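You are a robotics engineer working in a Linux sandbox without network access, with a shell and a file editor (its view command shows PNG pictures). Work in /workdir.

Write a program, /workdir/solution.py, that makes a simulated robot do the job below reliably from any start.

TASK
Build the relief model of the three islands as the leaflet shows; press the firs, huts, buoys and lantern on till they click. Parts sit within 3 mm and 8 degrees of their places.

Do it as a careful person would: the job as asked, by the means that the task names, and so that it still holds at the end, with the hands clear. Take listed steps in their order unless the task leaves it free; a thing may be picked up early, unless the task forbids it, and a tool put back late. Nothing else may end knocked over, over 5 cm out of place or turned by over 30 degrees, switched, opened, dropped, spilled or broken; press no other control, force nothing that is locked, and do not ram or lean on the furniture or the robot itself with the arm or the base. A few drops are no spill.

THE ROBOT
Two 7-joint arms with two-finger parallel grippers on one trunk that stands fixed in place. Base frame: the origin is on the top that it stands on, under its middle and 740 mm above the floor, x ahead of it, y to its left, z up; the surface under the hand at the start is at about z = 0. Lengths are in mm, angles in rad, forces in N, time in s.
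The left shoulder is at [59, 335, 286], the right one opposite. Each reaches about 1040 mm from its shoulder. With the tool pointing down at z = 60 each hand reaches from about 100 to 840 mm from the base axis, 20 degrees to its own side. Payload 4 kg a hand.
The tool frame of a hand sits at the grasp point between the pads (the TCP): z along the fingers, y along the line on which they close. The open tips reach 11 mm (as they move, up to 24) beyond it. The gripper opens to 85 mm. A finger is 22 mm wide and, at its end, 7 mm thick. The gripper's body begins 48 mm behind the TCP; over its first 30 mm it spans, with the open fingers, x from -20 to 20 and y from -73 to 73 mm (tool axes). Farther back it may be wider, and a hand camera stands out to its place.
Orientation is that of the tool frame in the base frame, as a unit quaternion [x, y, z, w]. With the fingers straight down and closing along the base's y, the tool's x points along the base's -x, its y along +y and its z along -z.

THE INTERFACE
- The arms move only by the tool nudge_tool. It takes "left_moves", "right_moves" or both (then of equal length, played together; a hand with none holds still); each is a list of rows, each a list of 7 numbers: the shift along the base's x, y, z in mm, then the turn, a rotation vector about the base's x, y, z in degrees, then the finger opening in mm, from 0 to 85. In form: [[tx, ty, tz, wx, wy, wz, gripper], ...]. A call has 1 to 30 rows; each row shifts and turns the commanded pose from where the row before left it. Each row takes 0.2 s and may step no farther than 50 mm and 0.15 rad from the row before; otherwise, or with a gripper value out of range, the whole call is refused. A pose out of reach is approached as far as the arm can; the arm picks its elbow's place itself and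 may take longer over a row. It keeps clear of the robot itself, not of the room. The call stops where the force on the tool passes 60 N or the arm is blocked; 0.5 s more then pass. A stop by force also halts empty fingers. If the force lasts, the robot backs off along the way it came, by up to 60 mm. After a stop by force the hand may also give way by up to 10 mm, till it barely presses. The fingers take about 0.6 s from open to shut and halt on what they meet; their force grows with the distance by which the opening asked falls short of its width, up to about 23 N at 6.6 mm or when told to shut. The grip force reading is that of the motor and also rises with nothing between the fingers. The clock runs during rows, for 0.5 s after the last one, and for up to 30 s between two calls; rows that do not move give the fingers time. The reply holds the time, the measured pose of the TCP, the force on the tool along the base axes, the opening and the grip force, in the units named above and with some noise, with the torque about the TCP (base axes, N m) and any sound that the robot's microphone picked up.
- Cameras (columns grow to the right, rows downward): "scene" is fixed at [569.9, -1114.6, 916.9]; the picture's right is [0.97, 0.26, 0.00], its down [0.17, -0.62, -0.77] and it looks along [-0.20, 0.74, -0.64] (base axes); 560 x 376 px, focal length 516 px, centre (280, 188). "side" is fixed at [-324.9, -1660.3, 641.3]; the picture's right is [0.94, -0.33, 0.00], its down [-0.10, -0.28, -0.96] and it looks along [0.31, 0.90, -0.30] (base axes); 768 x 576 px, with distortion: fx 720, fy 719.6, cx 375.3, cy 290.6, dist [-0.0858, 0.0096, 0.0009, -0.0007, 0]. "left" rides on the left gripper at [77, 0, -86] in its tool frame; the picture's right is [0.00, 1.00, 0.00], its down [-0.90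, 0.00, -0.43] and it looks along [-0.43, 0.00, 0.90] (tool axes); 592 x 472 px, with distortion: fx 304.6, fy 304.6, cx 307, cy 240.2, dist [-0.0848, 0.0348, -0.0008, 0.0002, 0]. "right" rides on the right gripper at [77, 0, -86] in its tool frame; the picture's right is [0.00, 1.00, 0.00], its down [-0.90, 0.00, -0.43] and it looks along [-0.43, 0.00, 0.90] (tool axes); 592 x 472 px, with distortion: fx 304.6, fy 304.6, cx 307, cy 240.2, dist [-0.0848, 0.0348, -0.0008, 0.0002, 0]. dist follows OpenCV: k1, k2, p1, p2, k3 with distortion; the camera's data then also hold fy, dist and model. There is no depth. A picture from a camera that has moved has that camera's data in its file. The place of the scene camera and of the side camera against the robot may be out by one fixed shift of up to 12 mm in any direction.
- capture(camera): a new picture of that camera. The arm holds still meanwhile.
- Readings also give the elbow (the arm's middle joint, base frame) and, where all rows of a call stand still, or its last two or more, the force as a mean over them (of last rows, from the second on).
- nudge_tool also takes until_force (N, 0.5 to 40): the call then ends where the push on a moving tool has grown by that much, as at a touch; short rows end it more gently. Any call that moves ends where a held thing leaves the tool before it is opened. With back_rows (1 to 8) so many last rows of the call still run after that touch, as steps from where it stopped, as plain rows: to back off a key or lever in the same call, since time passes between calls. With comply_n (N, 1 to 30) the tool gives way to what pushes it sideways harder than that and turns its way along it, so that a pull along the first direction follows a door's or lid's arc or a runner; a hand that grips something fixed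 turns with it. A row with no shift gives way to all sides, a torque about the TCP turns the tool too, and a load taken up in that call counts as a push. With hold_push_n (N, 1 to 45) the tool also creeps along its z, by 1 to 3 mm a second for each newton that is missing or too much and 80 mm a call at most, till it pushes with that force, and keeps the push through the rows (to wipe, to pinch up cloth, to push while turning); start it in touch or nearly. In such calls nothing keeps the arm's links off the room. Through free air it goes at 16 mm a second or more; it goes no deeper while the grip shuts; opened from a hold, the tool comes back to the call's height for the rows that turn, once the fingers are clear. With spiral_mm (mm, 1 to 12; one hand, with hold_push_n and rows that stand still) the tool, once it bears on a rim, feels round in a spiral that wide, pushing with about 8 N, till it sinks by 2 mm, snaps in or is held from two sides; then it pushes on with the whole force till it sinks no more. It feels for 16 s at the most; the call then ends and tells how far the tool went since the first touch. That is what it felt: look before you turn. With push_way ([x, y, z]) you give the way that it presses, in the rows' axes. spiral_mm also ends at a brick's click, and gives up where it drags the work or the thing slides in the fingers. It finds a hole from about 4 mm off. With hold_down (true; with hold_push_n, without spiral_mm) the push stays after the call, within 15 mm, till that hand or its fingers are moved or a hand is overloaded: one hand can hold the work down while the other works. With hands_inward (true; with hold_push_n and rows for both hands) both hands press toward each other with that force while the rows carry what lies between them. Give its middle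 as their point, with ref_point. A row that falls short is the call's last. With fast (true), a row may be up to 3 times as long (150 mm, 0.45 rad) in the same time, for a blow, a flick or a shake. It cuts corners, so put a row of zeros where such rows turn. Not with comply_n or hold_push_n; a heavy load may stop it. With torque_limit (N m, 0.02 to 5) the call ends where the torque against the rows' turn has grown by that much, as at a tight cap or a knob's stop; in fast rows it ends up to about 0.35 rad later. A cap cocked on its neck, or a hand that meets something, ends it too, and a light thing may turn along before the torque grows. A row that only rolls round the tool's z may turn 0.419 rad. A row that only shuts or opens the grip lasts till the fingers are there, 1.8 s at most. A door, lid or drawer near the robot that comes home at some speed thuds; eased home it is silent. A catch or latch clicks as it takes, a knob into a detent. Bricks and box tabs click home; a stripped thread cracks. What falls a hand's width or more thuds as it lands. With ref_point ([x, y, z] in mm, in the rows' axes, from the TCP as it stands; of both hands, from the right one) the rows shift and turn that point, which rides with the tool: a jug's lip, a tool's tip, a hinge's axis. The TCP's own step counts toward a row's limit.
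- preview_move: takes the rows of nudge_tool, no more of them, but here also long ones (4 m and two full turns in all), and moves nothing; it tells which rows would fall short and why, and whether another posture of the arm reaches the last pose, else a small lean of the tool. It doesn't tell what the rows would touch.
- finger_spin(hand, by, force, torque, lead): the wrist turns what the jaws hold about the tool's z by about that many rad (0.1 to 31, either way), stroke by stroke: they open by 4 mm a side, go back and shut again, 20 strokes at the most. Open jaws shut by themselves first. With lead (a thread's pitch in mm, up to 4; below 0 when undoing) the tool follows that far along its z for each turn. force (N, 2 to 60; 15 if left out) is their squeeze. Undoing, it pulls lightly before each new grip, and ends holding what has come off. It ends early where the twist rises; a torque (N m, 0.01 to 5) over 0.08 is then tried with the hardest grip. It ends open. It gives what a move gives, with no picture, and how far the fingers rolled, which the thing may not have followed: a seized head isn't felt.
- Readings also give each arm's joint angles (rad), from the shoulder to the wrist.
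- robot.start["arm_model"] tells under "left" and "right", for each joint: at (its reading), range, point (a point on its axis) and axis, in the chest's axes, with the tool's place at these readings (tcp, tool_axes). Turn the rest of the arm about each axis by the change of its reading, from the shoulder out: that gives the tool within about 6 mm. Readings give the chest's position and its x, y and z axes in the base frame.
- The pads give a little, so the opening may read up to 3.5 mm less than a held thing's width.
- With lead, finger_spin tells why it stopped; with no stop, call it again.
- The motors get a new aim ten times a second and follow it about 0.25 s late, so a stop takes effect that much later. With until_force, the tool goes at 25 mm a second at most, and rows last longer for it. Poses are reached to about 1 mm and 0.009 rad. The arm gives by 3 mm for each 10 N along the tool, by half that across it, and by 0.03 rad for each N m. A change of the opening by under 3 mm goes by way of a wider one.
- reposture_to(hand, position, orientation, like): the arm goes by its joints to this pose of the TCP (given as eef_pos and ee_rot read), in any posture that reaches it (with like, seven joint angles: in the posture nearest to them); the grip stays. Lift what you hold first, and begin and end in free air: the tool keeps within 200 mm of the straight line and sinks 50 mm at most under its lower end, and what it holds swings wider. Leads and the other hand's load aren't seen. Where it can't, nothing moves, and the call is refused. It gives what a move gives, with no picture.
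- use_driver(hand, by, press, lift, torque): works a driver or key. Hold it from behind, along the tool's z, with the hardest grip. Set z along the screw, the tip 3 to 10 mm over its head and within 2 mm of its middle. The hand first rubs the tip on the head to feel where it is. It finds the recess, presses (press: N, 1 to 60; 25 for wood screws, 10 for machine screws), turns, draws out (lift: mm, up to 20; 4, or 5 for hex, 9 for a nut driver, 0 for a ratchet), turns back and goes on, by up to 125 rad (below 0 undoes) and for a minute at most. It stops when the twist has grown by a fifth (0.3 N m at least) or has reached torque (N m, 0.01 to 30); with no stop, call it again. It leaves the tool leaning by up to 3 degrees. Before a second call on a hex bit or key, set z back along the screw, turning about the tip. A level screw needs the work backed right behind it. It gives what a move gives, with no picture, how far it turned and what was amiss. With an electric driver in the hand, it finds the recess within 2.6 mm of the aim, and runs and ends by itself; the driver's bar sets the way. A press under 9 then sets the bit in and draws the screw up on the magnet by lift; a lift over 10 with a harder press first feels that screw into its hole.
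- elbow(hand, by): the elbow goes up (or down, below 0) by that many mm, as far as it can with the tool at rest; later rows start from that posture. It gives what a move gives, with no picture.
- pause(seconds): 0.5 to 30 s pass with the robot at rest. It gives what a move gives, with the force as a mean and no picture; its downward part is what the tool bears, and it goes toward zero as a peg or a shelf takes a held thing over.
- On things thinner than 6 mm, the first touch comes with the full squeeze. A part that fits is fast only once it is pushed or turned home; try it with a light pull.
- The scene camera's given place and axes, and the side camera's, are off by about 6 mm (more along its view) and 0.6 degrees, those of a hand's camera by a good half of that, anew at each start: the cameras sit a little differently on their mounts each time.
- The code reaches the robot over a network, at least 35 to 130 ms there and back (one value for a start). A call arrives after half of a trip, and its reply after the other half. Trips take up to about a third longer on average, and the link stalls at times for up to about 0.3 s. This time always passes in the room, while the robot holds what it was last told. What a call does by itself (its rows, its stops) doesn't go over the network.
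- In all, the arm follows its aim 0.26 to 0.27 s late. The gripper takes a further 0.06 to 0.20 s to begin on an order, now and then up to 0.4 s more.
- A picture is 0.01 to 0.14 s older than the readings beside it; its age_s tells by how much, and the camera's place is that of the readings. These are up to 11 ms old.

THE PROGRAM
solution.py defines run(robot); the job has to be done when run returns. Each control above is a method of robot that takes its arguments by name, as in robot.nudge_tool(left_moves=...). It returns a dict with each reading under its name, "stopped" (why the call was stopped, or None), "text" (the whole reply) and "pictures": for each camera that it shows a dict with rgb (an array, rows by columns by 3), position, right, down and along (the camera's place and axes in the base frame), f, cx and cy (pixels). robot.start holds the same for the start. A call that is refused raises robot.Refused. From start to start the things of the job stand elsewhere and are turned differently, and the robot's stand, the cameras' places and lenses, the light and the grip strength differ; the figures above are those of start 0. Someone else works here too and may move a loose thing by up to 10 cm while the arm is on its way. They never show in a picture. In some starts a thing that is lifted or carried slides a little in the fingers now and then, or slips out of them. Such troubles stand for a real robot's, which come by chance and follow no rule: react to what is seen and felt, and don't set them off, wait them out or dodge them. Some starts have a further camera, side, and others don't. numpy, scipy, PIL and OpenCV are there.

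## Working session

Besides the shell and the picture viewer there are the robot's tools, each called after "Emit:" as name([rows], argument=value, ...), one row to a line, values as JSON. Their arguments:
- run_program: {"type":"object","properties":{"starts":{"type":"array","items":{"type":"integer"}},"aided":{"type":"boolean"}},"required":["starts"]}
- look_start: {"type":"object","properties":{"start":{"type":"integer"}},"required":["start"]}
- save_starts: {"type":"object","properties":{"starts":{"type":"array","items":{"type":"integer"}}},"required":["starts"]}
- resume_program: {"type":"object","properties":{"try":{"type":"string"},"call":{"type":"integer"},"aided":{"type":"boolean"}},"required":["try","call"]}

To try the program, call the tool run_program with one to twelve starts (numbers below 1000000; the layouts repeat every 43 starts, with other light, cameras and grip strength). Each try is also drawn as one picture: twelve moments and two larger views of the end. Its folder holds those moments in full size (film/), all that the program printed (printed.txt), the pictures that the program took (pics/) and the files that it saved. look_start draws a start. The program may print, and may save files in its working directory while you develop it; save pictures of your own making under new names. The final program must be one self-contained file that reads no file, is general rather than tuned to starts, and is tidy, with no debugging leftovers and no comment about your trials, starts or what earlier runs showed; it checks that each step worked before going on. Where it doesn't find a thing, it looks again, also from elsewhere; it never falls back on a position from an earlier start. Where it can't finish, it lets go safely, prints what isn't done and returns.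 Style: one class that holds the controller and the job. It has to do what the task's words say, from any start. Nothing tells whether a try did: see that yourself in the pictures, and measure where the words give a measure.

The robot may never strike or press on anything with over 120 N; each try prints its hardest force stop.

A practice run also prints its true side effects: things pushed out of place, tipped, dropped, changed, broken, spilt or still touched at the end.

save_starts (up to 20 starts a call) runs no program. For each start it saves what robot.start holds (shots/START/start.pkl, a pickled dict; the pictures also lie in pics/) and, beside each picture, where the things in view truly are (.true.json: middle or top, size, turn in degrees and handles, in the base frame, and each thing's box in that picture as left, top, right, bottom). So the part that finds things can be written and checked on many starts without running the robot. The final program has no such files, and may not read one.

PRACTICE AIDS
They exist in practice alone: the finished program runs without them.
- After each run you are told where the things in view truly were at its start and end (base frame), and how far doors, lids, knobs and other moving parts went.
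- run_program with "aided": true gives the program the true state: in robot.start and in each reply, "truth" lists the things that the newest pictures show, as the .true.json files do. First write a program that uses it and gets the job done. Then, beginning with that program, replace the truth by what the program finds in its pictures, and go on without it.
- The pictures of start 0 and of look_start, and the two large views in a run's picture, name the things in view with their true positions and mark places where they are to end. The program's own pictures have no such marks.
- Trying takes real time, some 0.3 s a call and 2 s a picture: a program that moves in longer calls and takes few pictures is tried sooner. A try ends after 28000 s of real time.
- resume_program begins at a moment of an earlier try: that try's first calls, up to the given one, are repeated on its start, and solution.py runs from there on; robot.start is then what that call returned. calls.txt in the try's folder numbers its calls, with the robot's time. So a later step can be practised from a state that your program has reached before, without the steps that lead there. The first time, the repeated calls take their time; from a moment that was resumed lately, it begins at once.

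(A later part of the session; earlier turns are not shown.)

```bash
cd /workdir; cat src/e_arm.py src/f_plan.py
```

```text
# ---------------------------------------------------------------- arm and gripper

PAD_HALF = 11.0
CARRY_POSTURE = np.array([0, 0.1, 0, 1.65, 0, 1.39, 0])
DOWNWARD = np.diag([-1.0, 1.0, -1.0])
CAMERA_IN_TOOL = frame((76.64, 0, -86.2), turn=spin((0, -0.4437, 0)) @ spin((0, 0, np.pi / 2)))


def finger_tip(width):
    """How far the finger tips reach beyond the TCP at this opening."""
    return np.sqrt(57.15 ** 2 - (width / 2 - 5.4) ** 2) - 32.6


def slab(low, high, profile):
    return np.array([(x, y, z) for x in (low, high) for y, z in profile], float)


def gripper_solids(width):
    """The corners of convex solids that make up the half of the hand with y above 0."""
    half, tip = width / 2, finger_tip(width)
    swing = 0.588 - np.arcsin((half - 5.4) / 57.15)
    knuckle_y, knuckle_z = 30.6 + 31.8 * np.cos(swing), -83.1 + 31.8 * np.sin(swing)
    return [
        slab(-PAD_HALF, PAD_HALF, [(half, tip), (half + 7, tip), (half + 15, tip - 30),
                                   (half + 22, tip - 42), (half, tip - 42)]),
        slab(-19, 19, [(half + 2, tip - 39), (half + 12, tip - 39), (half + 30, tip - 46),
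                       (knuckle_y + 7, knuckle_z + 2), (knuckle_y + 4, knuckle_z - 9), (8, -80)]),
        slab(-20, 20, [(0, -50), (30, -50), (45, -90), (0, -90)]),
        slab(-55, 40, [(0, -78), (25, -78), (42, -95), (42, -300), (0, -300)]),
        slab(40, 99, [(0, -77), (17, -77), (17, -125), (0, -125)]),
        slab(20, 77, [(0, -128), (48, -128), (48, -165), (0, -165)]),
    ]


def make_hull(solids):
    """The corners and the bounding planes of convex solids and their mirror images in y."""
    planes = [np.unique(ConvexHull(corners).equations.round(4), axis=0) for corners in solids]
    count, corners = max(map(len, planes)), np.vstack(solids)
    return Record(planes=np.array([np.resize(rows, (count, 4)) for rows in planes], np.float32),
                  corners=np.vstack([corners, corners * (1, -1, 1)]))


@lru_cache(maxsize=None)
def gripper_hull(width, skip=0):
    """The hull of the hand at a whole number of mm of opening, without its first solids."""
    return make_hull(gripper_solids(width)[skip:])


def make_load(shape, pose, width):
    """A part that sits at this pose in the tool's frame."""
    corners = apply(pose, shape.vertices)
    return Record(kind=shape.kind, shape=shape, pose=pose, width=width,
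                  hull=make_hull([np.vstack([corners, corners * (1, -1, 1)])]))


def gap_to(hull, pose, points, most=40.0):
    """The least distance from the points to the hull at the pose, if it is under most."""
    local = apply(inverse(pose), points)
    local = local[((local > hull.corners.min(0) - most)
                   & (local < hull.corners.max(0) + most)).all(1)]
    local = np.c_[local, np.ones(len(local))].T.astype(np.float32)
    local[1] = np.abs(local[1])
    return float((hull.planes @ local).max(1).min(initial=most))


def lowest_point(hulls, pose):
    return min((hull.corners @ pose[2, :3]).min() for hull in hulls) + pose[2, 3]


def make_arm(model, chest):
    axes = unit(np.array(model['axis'], float))
    cross = np.array([np.cross(np.eye(3), axis) for axis in axes])
    turn = Rotation.from_matrix(np.array(model['tool_axes']).T).as_matrix()
    points, tcp = np.array(model['point']) + chest, np.array(model['tcp']) + chest
    margins = [(0.1, -0.1)] * 3 + [(0.2, -0.03)] + [(0.1, -0.1)] * 3
    return Record(zero=np.array(model['at']), limits=np.array(model['range']) + margins, axes=axes,
                  cross=cross, points=points, tool=frame(tcp, turn=turn),
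                  base=points[0] * (1, 1, 0), shoulder=np.array([*points[0, :2], points[1, 2]]),
                  lengths=np.linalg.norm(np.diff([*points[1::2], tcp], axis=0), axis=1))


def forward(arm, joints):
    """For rows of joint angles: the tool's pose, and a point and the axis of each joint."""
    turns = np.atleast_2d(joints) - arm.zero
    pose = np.tile(np.eye(4), (len(turns), 1, 1))
    points, axes = [], []
    for point, axis, cross, angle in zip(arm.points, arm.axes, arm.cross, turns.T):
        points.append(pose[:, :3, :3] @ point + pose[:, :3, 3])
        axes.append(pose[:, :3, :3] @ axis)
        link = np.tile(np.eye(4), (len(turns), 1, 1))
        link[:, :3, :3] += (np.sin(angle)[:, None, None] * cross
                            + (1 - np.cos(angle))[:, None, None] * (cross @ cross))
        link[:, :3, 3] = point - link[:, :3, :3] @ point
        pose = pose @ link
    return pose @ arm.tool, np.stack(points, 1), np.stack(axes, 1)


def tool_at(arm, posture):
    return forward(arm, posture)[0][0]


def may_reach(arm, pose, slack):
    """Whether the wrist, for this pose of the tool, is neither too near nor too far."""
    upper, fore, hand = arm.lengths
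    far, near = np.sqrt(upper ** 2 + fore ** 2 + 2 * upper * fore * np.cos(arm.limits[3]))
    span = np.linalg.norm(pose[:3, 3] - hand * pose[:3, 2] - arm.shoulder)
    return near + slack < span < far - slack / 2


def solve_joints(arm, poses, start=None):
    """Joint angles, elbow up, for each of the tool poses, and whether they reach it."""
    poses = np.array(poses)
    joints = planar_guess(arm, poses) if start is None else np.atleast_2d(start)
    low, high = arm.limits.T
    ease = np.array([1, 1, 0.6, 1, 0.8, 1, 1])
    for _ in range(25):
        joints = np.clip(joints, low, high)
        reached, points, axes = forward(arm, joints)
        error = np.c_[(poses[:, :3, 3] - reached[:, :3, 3]) / 300,
                      spin_vector(poses[:, :3, :3] @ reached[:, :3, :3].transpose(0, 2, 1))]
        solved = np.abs(error).max(1) < 1e-3
        if solved.all():
            break
        slope = np.concatenate([np.cross(axes, reached[:, None, :3, 3] - points) / 300, axes], 2)
        slope *= ease[:, None]
        normal = slope.transpose(0, 2, 1) @ slope + 1e-3 * np.eye(6)
        step = (slope @ np.linalg.solve(normal, error[..., None]))[..., 0] * ease
        joints = joints + step / np.maximum(np.abs(step).max(1, keepdims=True) / 0.4, 1)
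    return joints, solved


def planar_guess(arm, poses):
    """Joint angles that keep the arm in the upright plane through its wrist."""
    upper, fore, hand = arm.lengths
    wrist = poses[:, :3, 3] - hand * poses[:, :3, 2] - arm.shoulder
    span, out = np.linalg.norm(wrist, axis=1), np.hypot(wrist[:, 0], wrist[:, 1])
    joints = np.zeros((len(poses), 7))
    joints[:, 0] = np.arctan2(wrist[:, 1], wrist[:, 0]) * np.sign(arm.axes[0, 2])
    bend = (span ** 2 - upper ** 2 - fore ** 2) / (2 * upper * fore)
    joints[:, 3] = np.arccos(np.clip(bend, -1, 1))
    joints[:, 1] = np.arctan2(out, wrist[:, 2]) - np.arctan2(fore * np.sin(joints[:, 3]),
                                                             upper + fore * np.cos(joints[:, 3]))
    lean = np.arctan2((poses[:, :2, 2] * wrist[:, :2]).sum(1) / out, poses[:, 2, 2])
    joints[:, 5] = lean % (2 * np.pi) - joints[:, 1] - joints[:, 3]
    reached, _, axes = forward(arm, joints)
    have, want = reached[:, :3, 0], poses[:, :3, 0]
    joints[:, 6] = np.arctan2((np.cross(have, want) * axes[:, 6]).sum(1), (have * want).sum(1))
    return joints


def ways_between(arm, start, end):
    """Lists of postures that lead from one posture to another, the plain ways first."""
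    def drawn_in(posture, share):
        return posture + share * (CARRY_POSTURE - posture) * (0, 1, 1, 1, 1, 1, 0)

    def lifted(posture, rise):
        joints, solved = solve_joints(arm, [shifted(tool_at(arm, posture), rise * UP)], posture)
        return joints[0] if solved[0] else drawn_in(posture, rise / 300)

    yield [start, end]
    for share in (0.2, 0.4):
        yield [start, drawn_in((start + end) / 2, share), end]
    for share in (0.2, 0.5, 1):
        yield [start, drawn_in(start, share), drawn_in(end, share), end]
    for rise in (60, 130):
        first, last = lifted(start, rise), lifted(end, rise)
        yield [start, first, last, end]
        yield [start, first, drawn_in(first, 0.8), drawn_in(last, 0.8), last, end]
    random = np.random.default_rng(0)
    for _ in range(300):
        detour = start + random.random(7) * (end - start) + random.normal(0, 0.5, 7)
        yield [start, np.clip(detour, *arm.limits.T), end]


def arm_balls(arm, joints):
    """Centres along the arm's links, from its foot to its wrist; each stands for a ball."""
    tool, points, _ = forward(arm, joints)
    foot = points[:, 0] * (1, 1, 0)
    shoulder = foot + points[:, 1] * UP
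    flange = tool[:, :3, 3] - 110 * tool[:, :3, 2]
    links = ((foot, shoulder, 8), (shoulder, points[:, 3], 9), (points[:, 3], points[:, 5], 7),
             (points[:, 5], flange, 5))
    return np.hstack([np.linspace(a, b, count + 1, axis=1)[:, 1:] for a, b, count in links])


def hide_fingers(view, tool, width):
    for corners in gripper_solids(width)[:3]:
        for side in (1, -1):
            pixels = project(view, apply(tool, corners * (1, side, 1)))
            cv2.fillConvexPoly(view.hidden, cv2.convexHull(pixels.round().astype(np.int32)), 1)


# ---------------------------------------------------------------- grasps and room

WIDE_OPEN = 85.0
TIP_GAP = 2.0
PITCHES = (0, 15, -15, 30, -30, 45, -45)
ROLLS = (0, 10, -10, 22, -22, 35, -35)
CELL = 5.0
TABLE = lattice(np.arange(-150, 850, CELL), np.arange(-1400, 1000, CELL), 0)
STANDS_FROM = 430.0


def pinch(outline, x, heading):
    """Where pads at x that close across the heading meet an outline, and how far apart."""
    place = frame((x, 0, 0), heading)
    local = apply(inverse(place), ring(subdivided(outline, 1.0), 0))
    across = local[np.abs(local[:, 0]) < PAD_HALF, 1]
    return place @ frame((0, (across.max() + across.min()) / 2, 0)), np.ptp(across)


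def make_grasps(shape):
    """The ways to hold an upright part, as poses of the tool in its frame, the best first."""
    if shape.turned:
        seats = [(np.eye(4), 2 * shape.high[0], 0.0)]
    else:
        seats, length = [], shape.high[0] - shape.low[0]
        for offset in (0, -6, 6, -12, 12, -18, 18, -26, 26):
            if abs(offset) < 0.28 * length:
                place, width = min((pinch(shape.outline, shape.middle[0] + offset, heading)
                                    for heading in range(-16, 17, 2)), key=lambda seat: seat[1])
                seats += [(place @ frame(yaw=flip), width, abs(offset) / 12) for flip in (0, 180)]
    grasps = []
    for place, width, cost in seats:
        tip = finger_tip(width)
        pad = lattice(np.linspace(-PAD_HALF, PAD_HALF, 12), np.linspace(tip - 22, tip, 12), 0)
        for pitch in PITCHES:
            turn = spin((0, np.radians(pitch), 0)) @ DOWNWARD
            points = pad.reshape(-1, 3)[:, (0, 2, 1)] @ turn.T
            height = TIP_GAP - points[:, 2].min()
            touching = points[points[:, 2] + height < LAYER_HEIGHT]
            pose = place @ frame((-touching[:, 0].mean(), 0, height), turn=turn)
            if gap_to(gripper_hull(round(width), 2), pose, shape.skin) > 5:
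                total = cost + abs(pitch) / 10
                grasps.append(Record(pose=pose, width=width, cost=total, outlook=total))
    return sorted(grasps, key=lambda grasp: grasp.cost)


def pad_seats(points, size):
    """Where pads that close along y hold a cloud of points firmly.

    Yields the TCP, the opening and how far the finger tips reach over the faces that they press.
    """
    x, y, z = points.T
    for offset in np.arange(-8, 9) * max(size / 18, 2.5):
        inner, outer = np.abs(x - offset) < PAD_HALF - 2.5, np.abs(x - offset) < PAD_HALF + 1
        if not inner.any():
            continue
        depths = z[outer].min() + np.arange(0, 33, 1.5)
        above = z <= depths[:, None]
        high, widest = (np.where(above & strip, y, -1e3).max(1) for strip in (inner, outer))
        low, lowest = (np.where(above & strip, y, 1e3).min(1) for strip in (inner, outer))
        for tip in range(2, len(depths) - 1):
            width = widest[tip + 1] - lowest[tip + 1]
            reach = 1.5 * (high[:tip] - low[:tip] > width - 1.5).sum()
            if 3 <= reach <= 10.5 and 9 < width < WIDE_OPEN - 9:
                yield ((offset, (high[tip] + low[tip]) / 2, depths[tip] - finger_tip(width)),
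                       width, reach)


def loose_grasps(shape, pose):
    """The ways to hold a part that lies anyhow, in order of how well they can set it upright."""
    middle = apply(pose, shape.middle)
    points = apply(pose, np.unique(shape.edges.points.round(1), axis=0)) - middle
    ahead = pose[:3, 2 if shape.turned or abs(pose[2, 0]) > 0.8 else 0]
    grasps = []
    for heading, roll, pitch in product(range(0, 360, 15), ROLLS, PITCHES + (60, 70)):
        turn = Rotation.from_euler('ZXY', (np.degrees(np.arctan2(ahead[1], ahead[0])) + heading,
                                           roll, pitch), degrees=True).as_matrix() @ DOWNWARD
        across = np.abs(turn[:, 1] @ pose[:3, :3]).clip(0, 1)
        skew = np.degrees(np.arcsin(across[2]) if shape.turned else np.arccos(across.max()))
        if skew > (14 if shape.turned else 32):
            continue
        for tcp, width, reach in pad_seats(points @ turn, shape.size):
            tool = frame(middle + turn @ tcp, turn=turn)
            if lowest_point([gripper_hull(round(width + spare)) for spare in (0, 9)], tool) > 1.5:
                lever = np.linalg.norm((tool[:2, 3] + finger_tip(width) * turn[:2, 2] - middle[:2]))
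                grasp = Record(pose=inverse(pose) @ tool, width=width)
                grasp.cost = (skew / 8 + abs(roll) / 12 + abs(pitch) / 30 + lever / 25
                              + max(9 - reach, 0) / 2.5)
                grasp.outlook = grasp.cost + min((cost for cost, _ in releases(shape, grasp)),
                                                 default=np.inf)
                grasps.append(grasp)
    return [grasp for grasp in sorted(grasps, key=lambda grasp: grasp.outlook)
            if gap_to(gripper_hull(round(grasp.width), 1), grasp.pose, shape.skin) > 3]


def releases(shape, grasp):
    """Poses, with costs, in which a held part can be let go on the table, as upright as may be.

    Where the hand is in the way, the part leans or hangs a little and falls into place.
    """
    safe = 70 if shape.kind in OUTLINES else 20 if shape.turned else 35
    hulls = [gripper_hull(round(min(grasp.width + spare, WIDE_OPEN))) for spare in (0, 16)]
    x, y, z = unit(np.cross(UP, grasp.pose[:3, 2]) + (1e-6, 0, 0))
    cross = np.array([(0, -z, y), (z, 0, -x), (-y, x, 0)])
    for lean in range(0, int(min(185 - tilt_of(grasp.pose), 101)), 10):
        angle = np.radians(lean)
        turn = np.eye(3) + np.sin(angle) * cross + (1 - np.cos(angle)) * cross @ cross
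        foot = shape.vertices[np.argmin(shape.vertices @ turn[2])]
        pose = frame(foot * (1, 1, 0) - turn @ foot, turn=turn)
        drop = max(1.5 - lowest_point(hulls, pose @ grasp.pose), 0)
        if drop < 8:
            slope = max(120 - lean - tilt_of(grasp.pose), 0) / 20
            yield lean / 12 + 5 * (lean > safe) + drop / 2 + slope, shifted(pose, drop * UP)


def cheapest(*plans):
    return min(filter(None, plans), key=lambda plan: plan.cost, default=None)


def turned_copies(pose, count=24):
    return [pose @ frame(yaw=yaw) for yaw in np.arange(count) * 360 / count]


def look_poses(base, target, reach, slant):
    """Tool poses, with costs, whose camera sees the target from that far and past the fingers."""
    sight = CAMERA_IN_TOOL[:3, 3] + reach * unit(np.array([-slant, 0, 1]))
    across = np.cross(unit((target - base) * (1, 1, 0)), UP)
    for lean, yaw in product((0, 15, -15, 30, -30, 45), range(0, 360, 30)):
        turn = spin(across * np.radians(lean)) @ frame(yaw=yaw)[:3, :3] @ DOWNWARD
        yield abs(lean) / 10, frame(target - turn @ sight, turn=turn)


def bare_table(view, known):
    """The cells of the table that the view shows bare, or hidden only by the known pixels."""
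    clean = ndimage.binary_opening(colour_mask(view, 'table') | known, np.ones((3, 3)))
    labels, _ = ndimage.label(clean)
    wide = (np.bincount(labels.ravel()) > 2500)[labels] & clean
    near = np.linalg.norm(TABLE - view.pose[:3, 3], axis=-1) < SIGHT
    return near & (sample(wide.view(np.uint8), project(view, TABLE), cv2.INTER_NEAREST) > 0)


def at_cell(values, point):
    """The value for a point in a map of the table; 0 beyond the map."""
    cell = (point - TABLE[0, 0])[None, None, :2] / CELL
    return sample(values, cell, cv2.INTER_NEAREST)[0, 0]


def overlap(part, other):
    """Whether two sightings claim the same piece of the table."""
    if np.linalg.norm((part.middle - other.middle)[:2]) > 150:
        return False
    hulls = [cv2.convexHull(apply(each.pose, each.shape.vertices)[:, :2].astype(np.float32))
             for each in (part, other)]
    return cv2.intersectConvexConvex(*hulls)[0] > 0.25 * min(map(cv2.contourArea, hulls))


def unknown_things(free):
    """Points that cover whatever may stand where the table has not been seen bare.

    Small things are low. Large ones at the back are leaflet stands, which rise toward the wall.
    """
    taken = ndimage.binary_opening(~free, np.ones((2, 2)))
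    rim = TABLE[taken & ~ndimage.binary_erosion(taken, iterations=6, border_value=1)]
    points = [rim + z * UP for z in (10, 20, 30)]
    large = ndimage.binary_opening(taken & (TABLE[..., 0] > STANDS_FROM), np.ones((15, 15)))
    rows = np.flatnonzero(large.any(1))
    fronts = np.full(len(free), np.inf)
    fronts[rows] = TABLE[rows, large[rows].argmax(1), 0]
    for depth in range(0, 141, 10):
        spread = 2 * int((10 + 0.3 * depth) / CELL) + 1
        edge = ndimage.minimum_filter1d(fronts, spread) + depth
        for back in range(0, 160 - depth, 10):
            shows = ndimage.maximum_filter1d(edge, 5) > edge + back if back else np.isfinite(edge)
            points.append(ring(np.c_[edge + back, TABLE[:, 0, 1]][shows], 20 + 1.9 * depth))
    return np.vstack(points)


def column(at, radius, height):
    return np.vstack([ring(circle(radius) + at[:2], z) for z in np.arange(10, height, 15)])


# The foot of the camera's post between the arms, its crossbar and the post, which leans back.
TRUNK = np.vstack([column((0, 0), 52, 60)] + [column((x, 0), 25, 135) for x in range(-90, 61, 30)]
                  + [ring(circle(22, -0.25 * (z - 130)), z) for z in range(130, 800, 20)])
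```

```bash
cd /workdir; sed -n 1,480p src/g_builder.py
```

```text
# ---------------------------------------------------------------- the robot and its job

LINK_RADIUS = 50.0
ARM_BERTH = 78.0
HOVER = 75.0
CLEARING = 22.0
AWKWARD = 7.0
ATTEMPTS = 14


class ReliefBuilder:
    """Controls the robot and builds the model.

    A setback raises RuntimeError and is followed by another attempt at the step.
    """

    def __init__(self, robot):
        self.robot = robot
        self.setbacks = (RuntimeError, robot.Refused)
        self.reading = robot.start
        self.sounds = ''
        self.arms = [self.set_up_arm(hand) for hand in ('right', 'left')]
        self.working = self.arms[0]
        self.shapes = {kind: make_part(kind) for kind in dict.fromkeys(step[0] for step in STEPS)}
        self.grasps = {kind: make_grasps(shape) for kind, shape in self.shapes.items()}
        self.board_shape, self.peg_shape = make_board()
        self.board = None
        self.steps = [make_step(*step) for step in STEPS]
        self.parts = []
        self.last_seen = {}
        self.bare = np.zeros(TABLE.shape[:2], bool)
        self.unknown = None

    def set_up_arm(self, hand):
        arm = make_arm(self.reading['arm_model'][hand], np.array(self.reading['chest position']))
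        arm.hand = hand
        arm.aim, arm.opening, arm.load = self.tool(arm), WIDE_OPEN, None
        arm.mount, arm.calibrated, arm.parked = CAMERA_IN_TOOL, False, False
        arm.gains, arm.biases = [], []
        arm.errand, arm.shunned = None, []
        return arm

    # ------------------------------------------------------------ readings and plain moves

    def tool(self, arm):
        turn = Rotation.from_quat(self.reading[arm.hand + '_ee_rot']).as_matrix()
        return frame(self.reading[arm.hand + '_eef_pos'], turn=turn)

    def joints(self, arm):
        return np.array(self.reading[arm.hand + '_joint angles'])

    def width(self, arm):
        return float(np.clip(self.reading[arm.hand + '_width'], 0, WIDE_OPEN))

    def take_reply(self, arm, reply, aim):
        """Notes a move's reply and tells whether the move ran to its end."""
        self.reading = reply
        self.sounds += ''.join(line for line in reply['text'].splitlines() if 'heard' in line)
        arm.aim = self.tool(arm) if reply['stopped'] else aim
        if arm.load and self.width(arm) < 0.4 * arm.load.width:
            load, arm.load, arm.errand = arm.load, None, None
            self.last_seen[load.kind] = arm.aim[:3, 3]
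            raise RuntimeError(f'the {load.kind} left the fingers')
        return not reply['stopped']

    def follow(self, arm, poses, **options):
        """Takes the tool through the poses, one in each row; tells whether it got to the last."""
        for first in range(0, len(poses), 30):
            way = [arm.aim, *poses[first:first + 30]]
            rows = [np.r_[(b - a)[:3, 3], np.degrees(spin_vector(b[:3, :3] @ a[:3, :3].T)),
                          arm.opening].tolist() for a, b in zip(way, way[1:])]
            reply = self.robot.nudge_tool(**{arm.hand + '_moves': rows}, **options)
            if not self.take_reply(arm, reply, way[-1]):
                return False
        return True

    def glide(self, arm, goal, step=30.0, **options):
        return self.follow(arm, between(arm.aim, goal, step), **options)

    def advance(self, arm, shift, force):
        """Shifts the tool, slowly at first and at last, till it meets that force."""
        length = np.linalg.norm(shift)
        slow = min(8 / length, 0.4)
        shares = np.r_[np.linspace(0, slow, 5)[1:-1],
                       np.linspace(slow, 1 - slow, int((1 - 2 * slow) * length / 4) + 2),
                       np.linspace(1 - slow, 1, 5)[1:]]
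        return self.follow(arm, [shifted(arm.aim, share * shift) for share in shares],
                           until_force=force)

    def push_down(self, arm, force, **options):
        self.follow(arm, [arm.aim] * 4, hold_push_n=force, push_way=[0, 0, -1], **options)
        arm.aim = self.tool(arm)

    def grip(self, arm, opening):
        opening = float(np.clip(opening, 0, WIDE_OPEN))
        if abs(opening - arm.opening) > 1:
            arm.opening = opening
            self.follow(arm, [arm.aim] * 2)

    def jump(self, arm, goal, joints):
        """Moves the arm by its joints."""
        reply = self.robot.reposture_to(
            hand=arm.hand, position=goal[:3, 3].tolist(), like=joints.tolist(),
            orientation=Rotation.from_matrix(goal[:3, :3]).as_quat().tolist())
        if not self.take_reply(arm, reply, goal):
            raise RuntimeError(f'the {arm.hand} arm was stopped on its way')

    # ------------------------------------------------------------ keeping clear of things

    def built(self, board):
        return [(self.shapes[step.kind], board @ step.seat) for step in self.steps if step.done]

    def known_things(self, without=None):
        """The shape and pose of the board and of each part that has been seen."""
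        loose = [(part.shape, part.pose) for part in self.parts if part is not without]
        if self.board is None:
            return loose
        return [(self.board_shape, self.board), (self.peg_shape, self.board),
                *self.built(self.board), *loose]

    def room_for(self, arm, without=None, planned=False):
        """Points on all that the arm has to keep clear of, the other arm and the x of the wall.

        In a planned room the other arm is taken to be parked.
        """
        if self.unknown is None:
            self.unknown = unknown_things(self.bare)
        other, = (each for each in self.arms if each is not arm)
        joints = self.parking_posture(other) if planned else self.joints(other)
        hand = apply(tool_at(other, joints), [(0, 0, -20), (0, 0, -70), (50, 0, -110)])
        points = np.vstack([apply(pose, shape.skin) for shape, pose in self.known_things(without)]
                           + [self.unknown, TRUNK, column(arm.base, LINK_RADIUS, 330)])
        return Record(points=points, high=cKDTree(points[points[:, 2] > 35]),
                      other=cKDTree(np.vstack([arm_balls(other, joints)[0], hand])),
                      wall=TABLE[0, self.bare.sum(0) > 20, 0].max(initial=640))

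    def link_gaps(self, arm, joints, room):
        balls = arm_balls(arm, joints)[:, 11:]
        gaps = np.min([room.high.query(balls, distance_upper_bound=150)[0], balls[..., 2],
                       room.other.query(balls)[0] - ARM_BERTH, room.wall - balls[..., 0]], axis=0)
        return gaps.min(1) - LINK_RADIUS

    def hand_gap(self, tool, hulls, room, standing=False):
        """The gap between the hulls of a hand and the room.

        For a hand that is standing on something, whatever is lower than its tips doesn't count.
        """
        lowest = lowest_point(hulls, tool)
        near = np.abs(room.points - tool[:3, 3] + 110 * tool[:3, 2]).max(1) < 240
        points = room.points[near & (room.points[:, 2] > lowest - (1 if standing else 40))]
        camera = apply(tool, CAMERA_IN_TOOL[:3, 3])
        return min(np.inf if standing and lowest > 1 else lowest, room.wall - 30 - camera[0],
                   *(gap_to(hull, tool, points) for hull in hulls),
                   gap_to(hulls[0], tool, room.other.data, ARM_BERTH + 40) - ARM_BERTH)

    def hulls(self, arm):
        """The hulls of the hand as it is now, and of its load."""
        return [gripper_hull(round(self.width(arm)))] + ([arm.load.hull] if arm.load else [])

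    def way_margin(self, arm, postures, room):
        """How safe the way through the postures is: infinite if it is roomy, below 0 if blocked.

        Near its ends a way needs little more room than there is at these ends.
        """
        path = np.vstack([np.linspace(a, b, int(np.abs(b - a).max() / 0.06) + 2)
                          for a, b in zip(postures, postures[1:])])
        tools, gaps = forward(arm, path)[0], self.link_gaps(arm, path, room)
        if gaps.min() < min(0, gaps[0] - 5, gaps[-1] - 5):
            return gaps.min()
        gaps = np.minimum(gaps, [self.hand_gap(tool, self.hulls(arm), room) for tool in tools])
        gone = np.cumsum([0, *np.linalg.norm(np.diff(tools[:, :3, 3], axis=0), axis=1)])
        wanted = np.minimum(gaps[0] + 0.2 * gone, gaps[-1] + 0.2 * (gone[-1] - gone))
        wanted = np.minimum(0.8 * wanted - 3, 25)
        return np.inf if (gaps >= wanted).all() else (gaps - np.minimum(wanted, 0.4 * wanted)).min()

    def travel(self, arm, goal, joints):
        """Takes the arm to the goal by the most direct way that is clear."""
        room, best, way = self.room_for(arm), 0, None
        for number, option in enumerate(ways_between(arm, self.joints(arm), joints)):
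            margin = self.way_margin(arm, option, room)
            if margin > best:
                best, way = margin, option
            if best == np.inf or number > 8 and best > 3:
                break
        if way is None:
            raise RuntimeError(f'the {arm.hand} arm has no clear way')
        stops = np.vstack([np.linspace(a, b, int(abs(b[0] - a[0]) / 1.2) + 2)[1:]
                           for a, b in zip(way, way[1:])])
        arm.parked = False
        for posture in stops[:-1]:
            self.jump(arm, tool_at(arm, posture), posture)
        self.jump(arm, goal, joints)

    def clear_height(self, arm, tool, room):
        """The least height of the tool at which the hand and its load pass over things."""
        hulls = self.hulls(arm)
        tool = shifted(tool, (16 - lowest_point(hulls, tool)) * UP)
        while tool[2, 3] < 260:
            gap = self.hand_gap(tool, hulls, room)
            if gap > 11:
                return tool[2, 3]
            tool = shifted(tool, max(12 - gap, 5) * UP)
        return np.inf

    def low_way(self, arm, goal, joints):
        """Tool poses that take the load toward the goal, low over the table; or None."""
        room, start = self.room_for(arm), self.joints(arm)
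        span = (goal - arm.aim)[:3, 3]
        best, way = np.inf, None
        for bulge in (0, 60, -60, 120, -120, 200, -200):
            count = max((np.linalg.norm(span) + 2 * abs(bulge)) / 20,
                        np.abs(joints - start).max() / 0.08)
            shares = np.linspace(0, 1, int(count) + 2)[:, None]
            postures = start + shares * (joints - start)
            tools = forward(arm, postures)[0]
            tools[:, :3, 3] += ((1 - shares) * (arm.aim - tools[0])[:3, 3]
                                + bulge * np.sin(np.pi * shares) * unit(np.cross(span, UP)))
            heights = np.array([self.clear_height(arm, tool, room) for tool in tools])
            heights[[0, -1]] = np.maximum(heights[[0, -1]], (arm.aim[2, 3], goal[2, 3]))
            tools[:, 2, 3] = heights = ndimage.maximum_filter1d(heights, 5)
            if heights.sum() < best:
                postures, solved = solve_joints(arm, tools, postures)
                if solved.all() and self.link_gaps(arm, postures, room).min() > 5:
                    best, way = heights.sum(), tools
        return way

    def carry(self, arm, station):
        """Takes the load to above the station; low where that can be done, as it might fall."""
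        way = self.low_way(arm, station.above, station.joints)
        if way is None:
            self.glide(arm, shifted(arm.aim, max(100 - arm.aim[2, 3], 0) * UP))
            self.travel(arm, station.above, station.joints)
            return
        way = [arm.aim, way[0], *way, way[-1], station.above]
        if not self.follow(arm, [pose for a, b in zip(way, way[1:]) for pose in between(a, b)]):
            raise RuntimeError(f'the {arm.hand} arm was stopped on its way')

    def parking_posture(self, arm):
        """The arm swung out to its own side, high over the table."""
        posture = CARRY_POSTURE.copy()
        posture[0] = np.sign(arm.base[1] * arm.axes[0, 2]) * np.pi / 2
        posture[6] = np.clip(self.joints(arm)[6], -2.5, 2.5)
        return posture

    def park(self, arm):
        if not arm.parked:
            posture = self.parking_posture(arm)
            self.travel(arm, tool_at(arm, posture), posture)
            arm.parked = True

    def work_with(self, arm):
        for other in self.arms:
            if other is not arm:
                self.park(other)
        self.working = arm

    # ------------------------------------------------------------ looking

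    def look(self, arm, picture=None):
        """A view from the hand's camera."""
        picture = picture or self.robot.capture(camera=arm.hand)['pictures'][arm.hand]
        gain = table_gain(picture['rgb'])
        arm.gains += [] if gain is None else [gain]
        usual = np.median(arm.gains or [np.ones(3)], axis=0)
        exposure = 1 if gain is None else np.clip((gain / usual).mean(), 0.87, 1.15)
        view = make_view(picture, usual * exposure)
        tool = view.pose @ inverse(CAMERA_IN_TOOL)
        arm.biases.append(tool[:3, 3] - self.tool(arm)[:3, 3])
        view.tool = shifted(tool, -np.median(arm.biases, axis=0))
        view.pose = view.tool @ arm.mount
        hide_fingers(view, view.tool, self.width(arm))
        return view

    def look_at(self, target, reach, arms=None, heading=None, slant=0.2):
        """Brings a camera over the target and returns its view; None if no arm gets there."""
        options, rooms = [], {}
        for arm in arms or self.arms:
            rooms[arm.hand] = self.room_for(arm, planned=True)
            costs, poses = zip(*look_poses(arm.base, target, reach, slant))
            for cost, pose, posture, solved in zip(costs, poses, *solve_joints(arm, poses)):
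                cost += 0.3 * abs(posture[6] - self.joints(arm)[6]) + 3 * (arm is not self.working)
                if heading is not None:
                    cost += abs((heading_of(pose) - heading + 180) % 360 - 180) / 15
                options += [(cost, arm, pose, posture)] if solved else []
        for _, arm, pose, posture in sorted(options, key=lambda option: option[0]):
            if (self.hand_gap(pose, [gripper_hull(WIDE_OPEN)], rooms[arm.hand]) > 30
                    and self.link_gaps(arm, posture, rooms[arm.hand])[0] > 20):
                try:
                    self.work_with(arm)
                    self.grip(arm, WIDE_OPEN)
                    self.travel(arm, pose, posture)
                except self.setbacks:
                    continue
                return self.look(arm)
        return None

    def match_board(self, view, pose, spread, reaches):
        view = covered(view, [(self.peg_shape, pose), *self.built(pose)])
        return fit([view], self.board_shape, pose, spread, reaches)

    def track_board(self, view):
        """Updates the board's pose from a view of a calibrated camera; tells whether it could."""
        flat = (4, 4, 0.01, 0.01, 0.01, 2)
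        match = self.match_board(view, self.board, flat, (8, 4, 2.5, 2))
        if match.score < 0.7:
            match = best_of([match] + [self.match_board(view, pose, flat, (20, 14, 8, 4, 2.5, 2))
                                       for pose in (self.board, find_board(view, self.board_shape)[1])])
        self.debug('board', match.score, match.share, (match.pose - self.board)[:2, 3], heading_of(match.pose) - heading_of(self.board))
        if match.score >= 0.5:
            self.board = match.pose
        return match.score >= 0.5

    def locate_board(self):
        """Finds the board roughly, in the first pictures or else by looking along the table."""
        pictures = self.robot.start['pictures']
        views = [self.look(arm, pictures[arm.hand]) for arm in self.arms]
        for name in sorted(pictures.keys() - {arm.hand for arm in self.arms}):
            gain = table_gain(pictures[name]['rgb'])
            views += [] if gain is None else [make_view(pictures[name], gain)]
        for y in (-150, 150, -450, 450, -750, -300, 0, -600, 300, 0):
            score, pose = max((find_board(view, self.board_shape) for view in views if view),
                              key=lambda found: found[0])
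            if score > 0.38:
                self.board = pose
                return
            views.append(self.look_at(np.array([300.0, y, 0]), 400))
        raise RuntimeError('the board was not found')

    def find_board_again(self):
        for heading in (0, 120, 240):
            view = self.look_at(self.board[:3, 3], 380, self.calibrated_arms(), heading)
            if view and self.track_board(view):
                return

    def calibrated_arms(self):
        return [arm for arm in self.arms if arm.calibrated]

    def calibrate(self, arm):
        """Finds how the hand's camera sits, from views of the board from several sides."""
        loose = (5, 5, 4, 0.6, 0.6, 2)
        sightings = []
        first = heading_of(self.tool(arm))
        for turn, reach in ((0, 370), (90, 290), (180, 330), (270, 270), (45, 300), (225, 350),
                            (135, 380), (315, 340)):
            view = self.look_at(self.board[:3, 3], reach, [arm], first + turn)
            if view is None:
                continue
            match = self.match_board(view, self.board, loose, (10, 6, 4, 2.5, 2))
            if match.score < 0.5:
                match = self.match_board(view, find_board(view, self.board_shape)[1], loose,
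                                         (16, 10, 6, 4, 2.5, 2))
            if match.score < 0.5:
                continue
            self.board = frame(match.pose[:3, 3] * (1, 1, 0), heading_of(match.pose))
            sightings = sightings[-3:] + [(view, match.edges)]
            if len(sightings) == 4:
                views, edges = zip(*sightings)
                board, mount, error = solve_mount(edges, self.board, arm.mount)
                if error < 0.5:
                    self.board, arm.mount, arm.calibrated = board, mount, True
                    for view in views:
                        view.pose = view.tool @ mount
                        self.take_stock(view)
                    return
        raise RuntimeError(f'the {arm.hand} camera could not be calibrated')

    # ------------------------------------------------------------ the loose parts

    def is_on_board(self, point):
        return (np.abs(apply(inverse(self.board), point)[:2]) < np.array(BOARD_SIZE) / 2).all()

    def note_part(self, match, quality, astray=False):
        """Lists a part, unless a better sighting claims its place.

        A part is astray if it doesn't stand upright on the table.
        """
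        found = Record(kind=match.shape.kind, shape=match.shape, pose=match.pose, astray=astray,
                       middle=apply(match.pose, match.shape.middle), quality=quality)
        rivals = [part for part in self.parts if overlap(part, found)
                  and (part.shape.key == found.shape.key or not (part.astray or astray))]
        if all(quality > part.quality for part in rivals):
            self.drop_parts(rivals)
            self.parts.append(found)

    def drop_parts(self, parts):
        self.last_seen.update((part.kind, part.middle) for part in parts)
        self.parts = [part for part in self.parts if not any(part is other for other in parts)]

    def take_stock(self, view, least=0.5):
        """Updates the list of upright parts and the map of the bare table from a view."""
        self.drop_parts([part for part in self.parts if is_gone(view, part.shape, part.pose)])
        matches = [fit_resting(view, part.shape, part.pose) for part in self.parts
                   if not part.astray and in_sight(view, part.shape, part.pose)]
        explained = covered(view, [(self.board_shape, self.board)] + [
            (match.shape, match.pose) for match in matches if match.score > 0.75]).hidden
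        wanted = dict.fromkeys(step.kind for step in self.steps if not step.done)
        matches += detect(view, [self.shapes[kind] for kind in wanted], explained)
        for match in matches:
            quality = (match.score * min(match.share / 0.7, 1)
                       - np.linalg.norm(match.middle - view.pose[:3, 3]) / 2500)
            if (match.score > least and quality > 0.4 and not self.is_on_board(match.middle)
                    and table_around(view, match) > 0.4):
                self.note_part(match, quality)
        self.bare |= bare_table(view, covered(view, self.known_things()).hidden > view.hidden)
        self.unknown = None

    def survey(self):
        """Looks over the table around the board."""
        for y, x in ((-320, 140), (-320, 460), (0, 460), (320, 460), (320, 140), (0, 100)):
            view = self.look_at(np.array([x, self.board[1, 3] + y, 0]), 390)
            if view:
                self.take_stock(view)

    def parts_for(self, step):
        """The surest parts of the step's kind, as many as are needed, and how many are missing."""
        needed = sum(other.kind == step.kind and not other.done for other in self.steps)
        parts = sorted((part for part in self.parts if part.kind == step.kind),
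                       key=lambda part: -part.quality)[:needed]
        return parts, needed - len(parts)

    def examine(self, step, spot):
        """Looks at a spot from three sides, and lists the step's part if it lies there anyhow."""
        shape, views = self.shapes[step.kind], []
        first = heading_of(self.tool(self.working))
        for turn, reach in product((0, 120, 240), (190 + shape.size / 3, 280, 340)):
            if len(views) <= turn // 120:
                view = self.look_at(spot, reach, self.calibrated_arms(), first + turn, slant=0.45)
                views += [view] if view else []
        if len(views) < 2:
            return
        match = locate(views, shape, self.known_things(), spot)
        self.debug('examine', spot, match.score, match.share, match.middle, tilt_of(match.pose))
        if match.score > 0.4:
            astray = tilt_of(match.pose) > 8 or match.middle[2] > shape.middle[2] + 3
            if not astray:
                match.pose = (frame(match.middle * (1, 1, 0), heading_of(match.pose))
                              @ frame(-shape.middle * (1, 1, 0)))
            self.note_part(match, 1.0, astray)

    def search(self, step):
        """Looks for a missing part from ever more places, first where it was last seen."""
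        around = self.last_seen.get(step.kind, self.board[:3, 3]) * (1, 1, 0)
        spots = lattice((60, 300, 540), self.board[1, 3] + np.arange(-600, 601, 240), 0)
        spots = sorted(spots.reshape(-1, 3), key=lambda spot: np.linalg.norm(spot - around))
        open_table = ndimage.uniform_filter(self.bare.astype(float), 15)
        examined, missing = [], self.parts_for(step)[1]
        for number, spot in enumerate([around] * 3 + spots):
            view = self.look_at(spot, 320, heading=heading_of(self.tool(self.working)) + 120 * (0 < number < 3))
            if view is None:
                continue
            if self.working.calibrated and self.is_on_board(spot):
                self.track_board(view)
            self.take_stock(view, least=0.75)
            for stray, share in sorted(strays(view, self.shapes[step.kind], self.known_things()), key=lambda
                                       found: np.linalg.norm(found[0] - around) - 400 * min(found[1], 0.5)):
                if (self.parts_for(step)[1] >= missing and (step.misses or share > 0.2)
                        and at_cell(open_table, stray) > (0.3 if step.misses else 0.6)
                        and all(np.linalg.norm(stray - other) > 35 for other in examined)):
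                    examined.append(stray)
                    self.examine(step, stray)
            if self.parts_for(step)[1] < missing:
                return

    # ------------------------------------------------------------ planning

    def reachable(self, arm, tools, rise, room, slack):
        """The numbers of the tool poses that the arm reaches, with its postures higher by rise."""
        numbers = [number for number, tool in enumerate(tools) if may_reach(arm, tool, 2 * slack)]
        if not numbers:
            return []
        joints, solved = solve_joints(arm, [shifted(tools[number], height * UP)
                                            for height in (0, rise) for number in numbers])
        solved &= self.link_gaps(arm, joints, room) > 5 + slack
        solved &= np.abs(joints[:, 6]) < arm.limits[6, 1] - 0.05 * slack
        return [(numbers[k], joints[len(numbers) + k])
                for k in np.flatnonzero(solved.reshape(2, -1).all(0))]

    def station(self, arm, poses, grasp, room, rise, roll, costs=None, slack=3.0):
```

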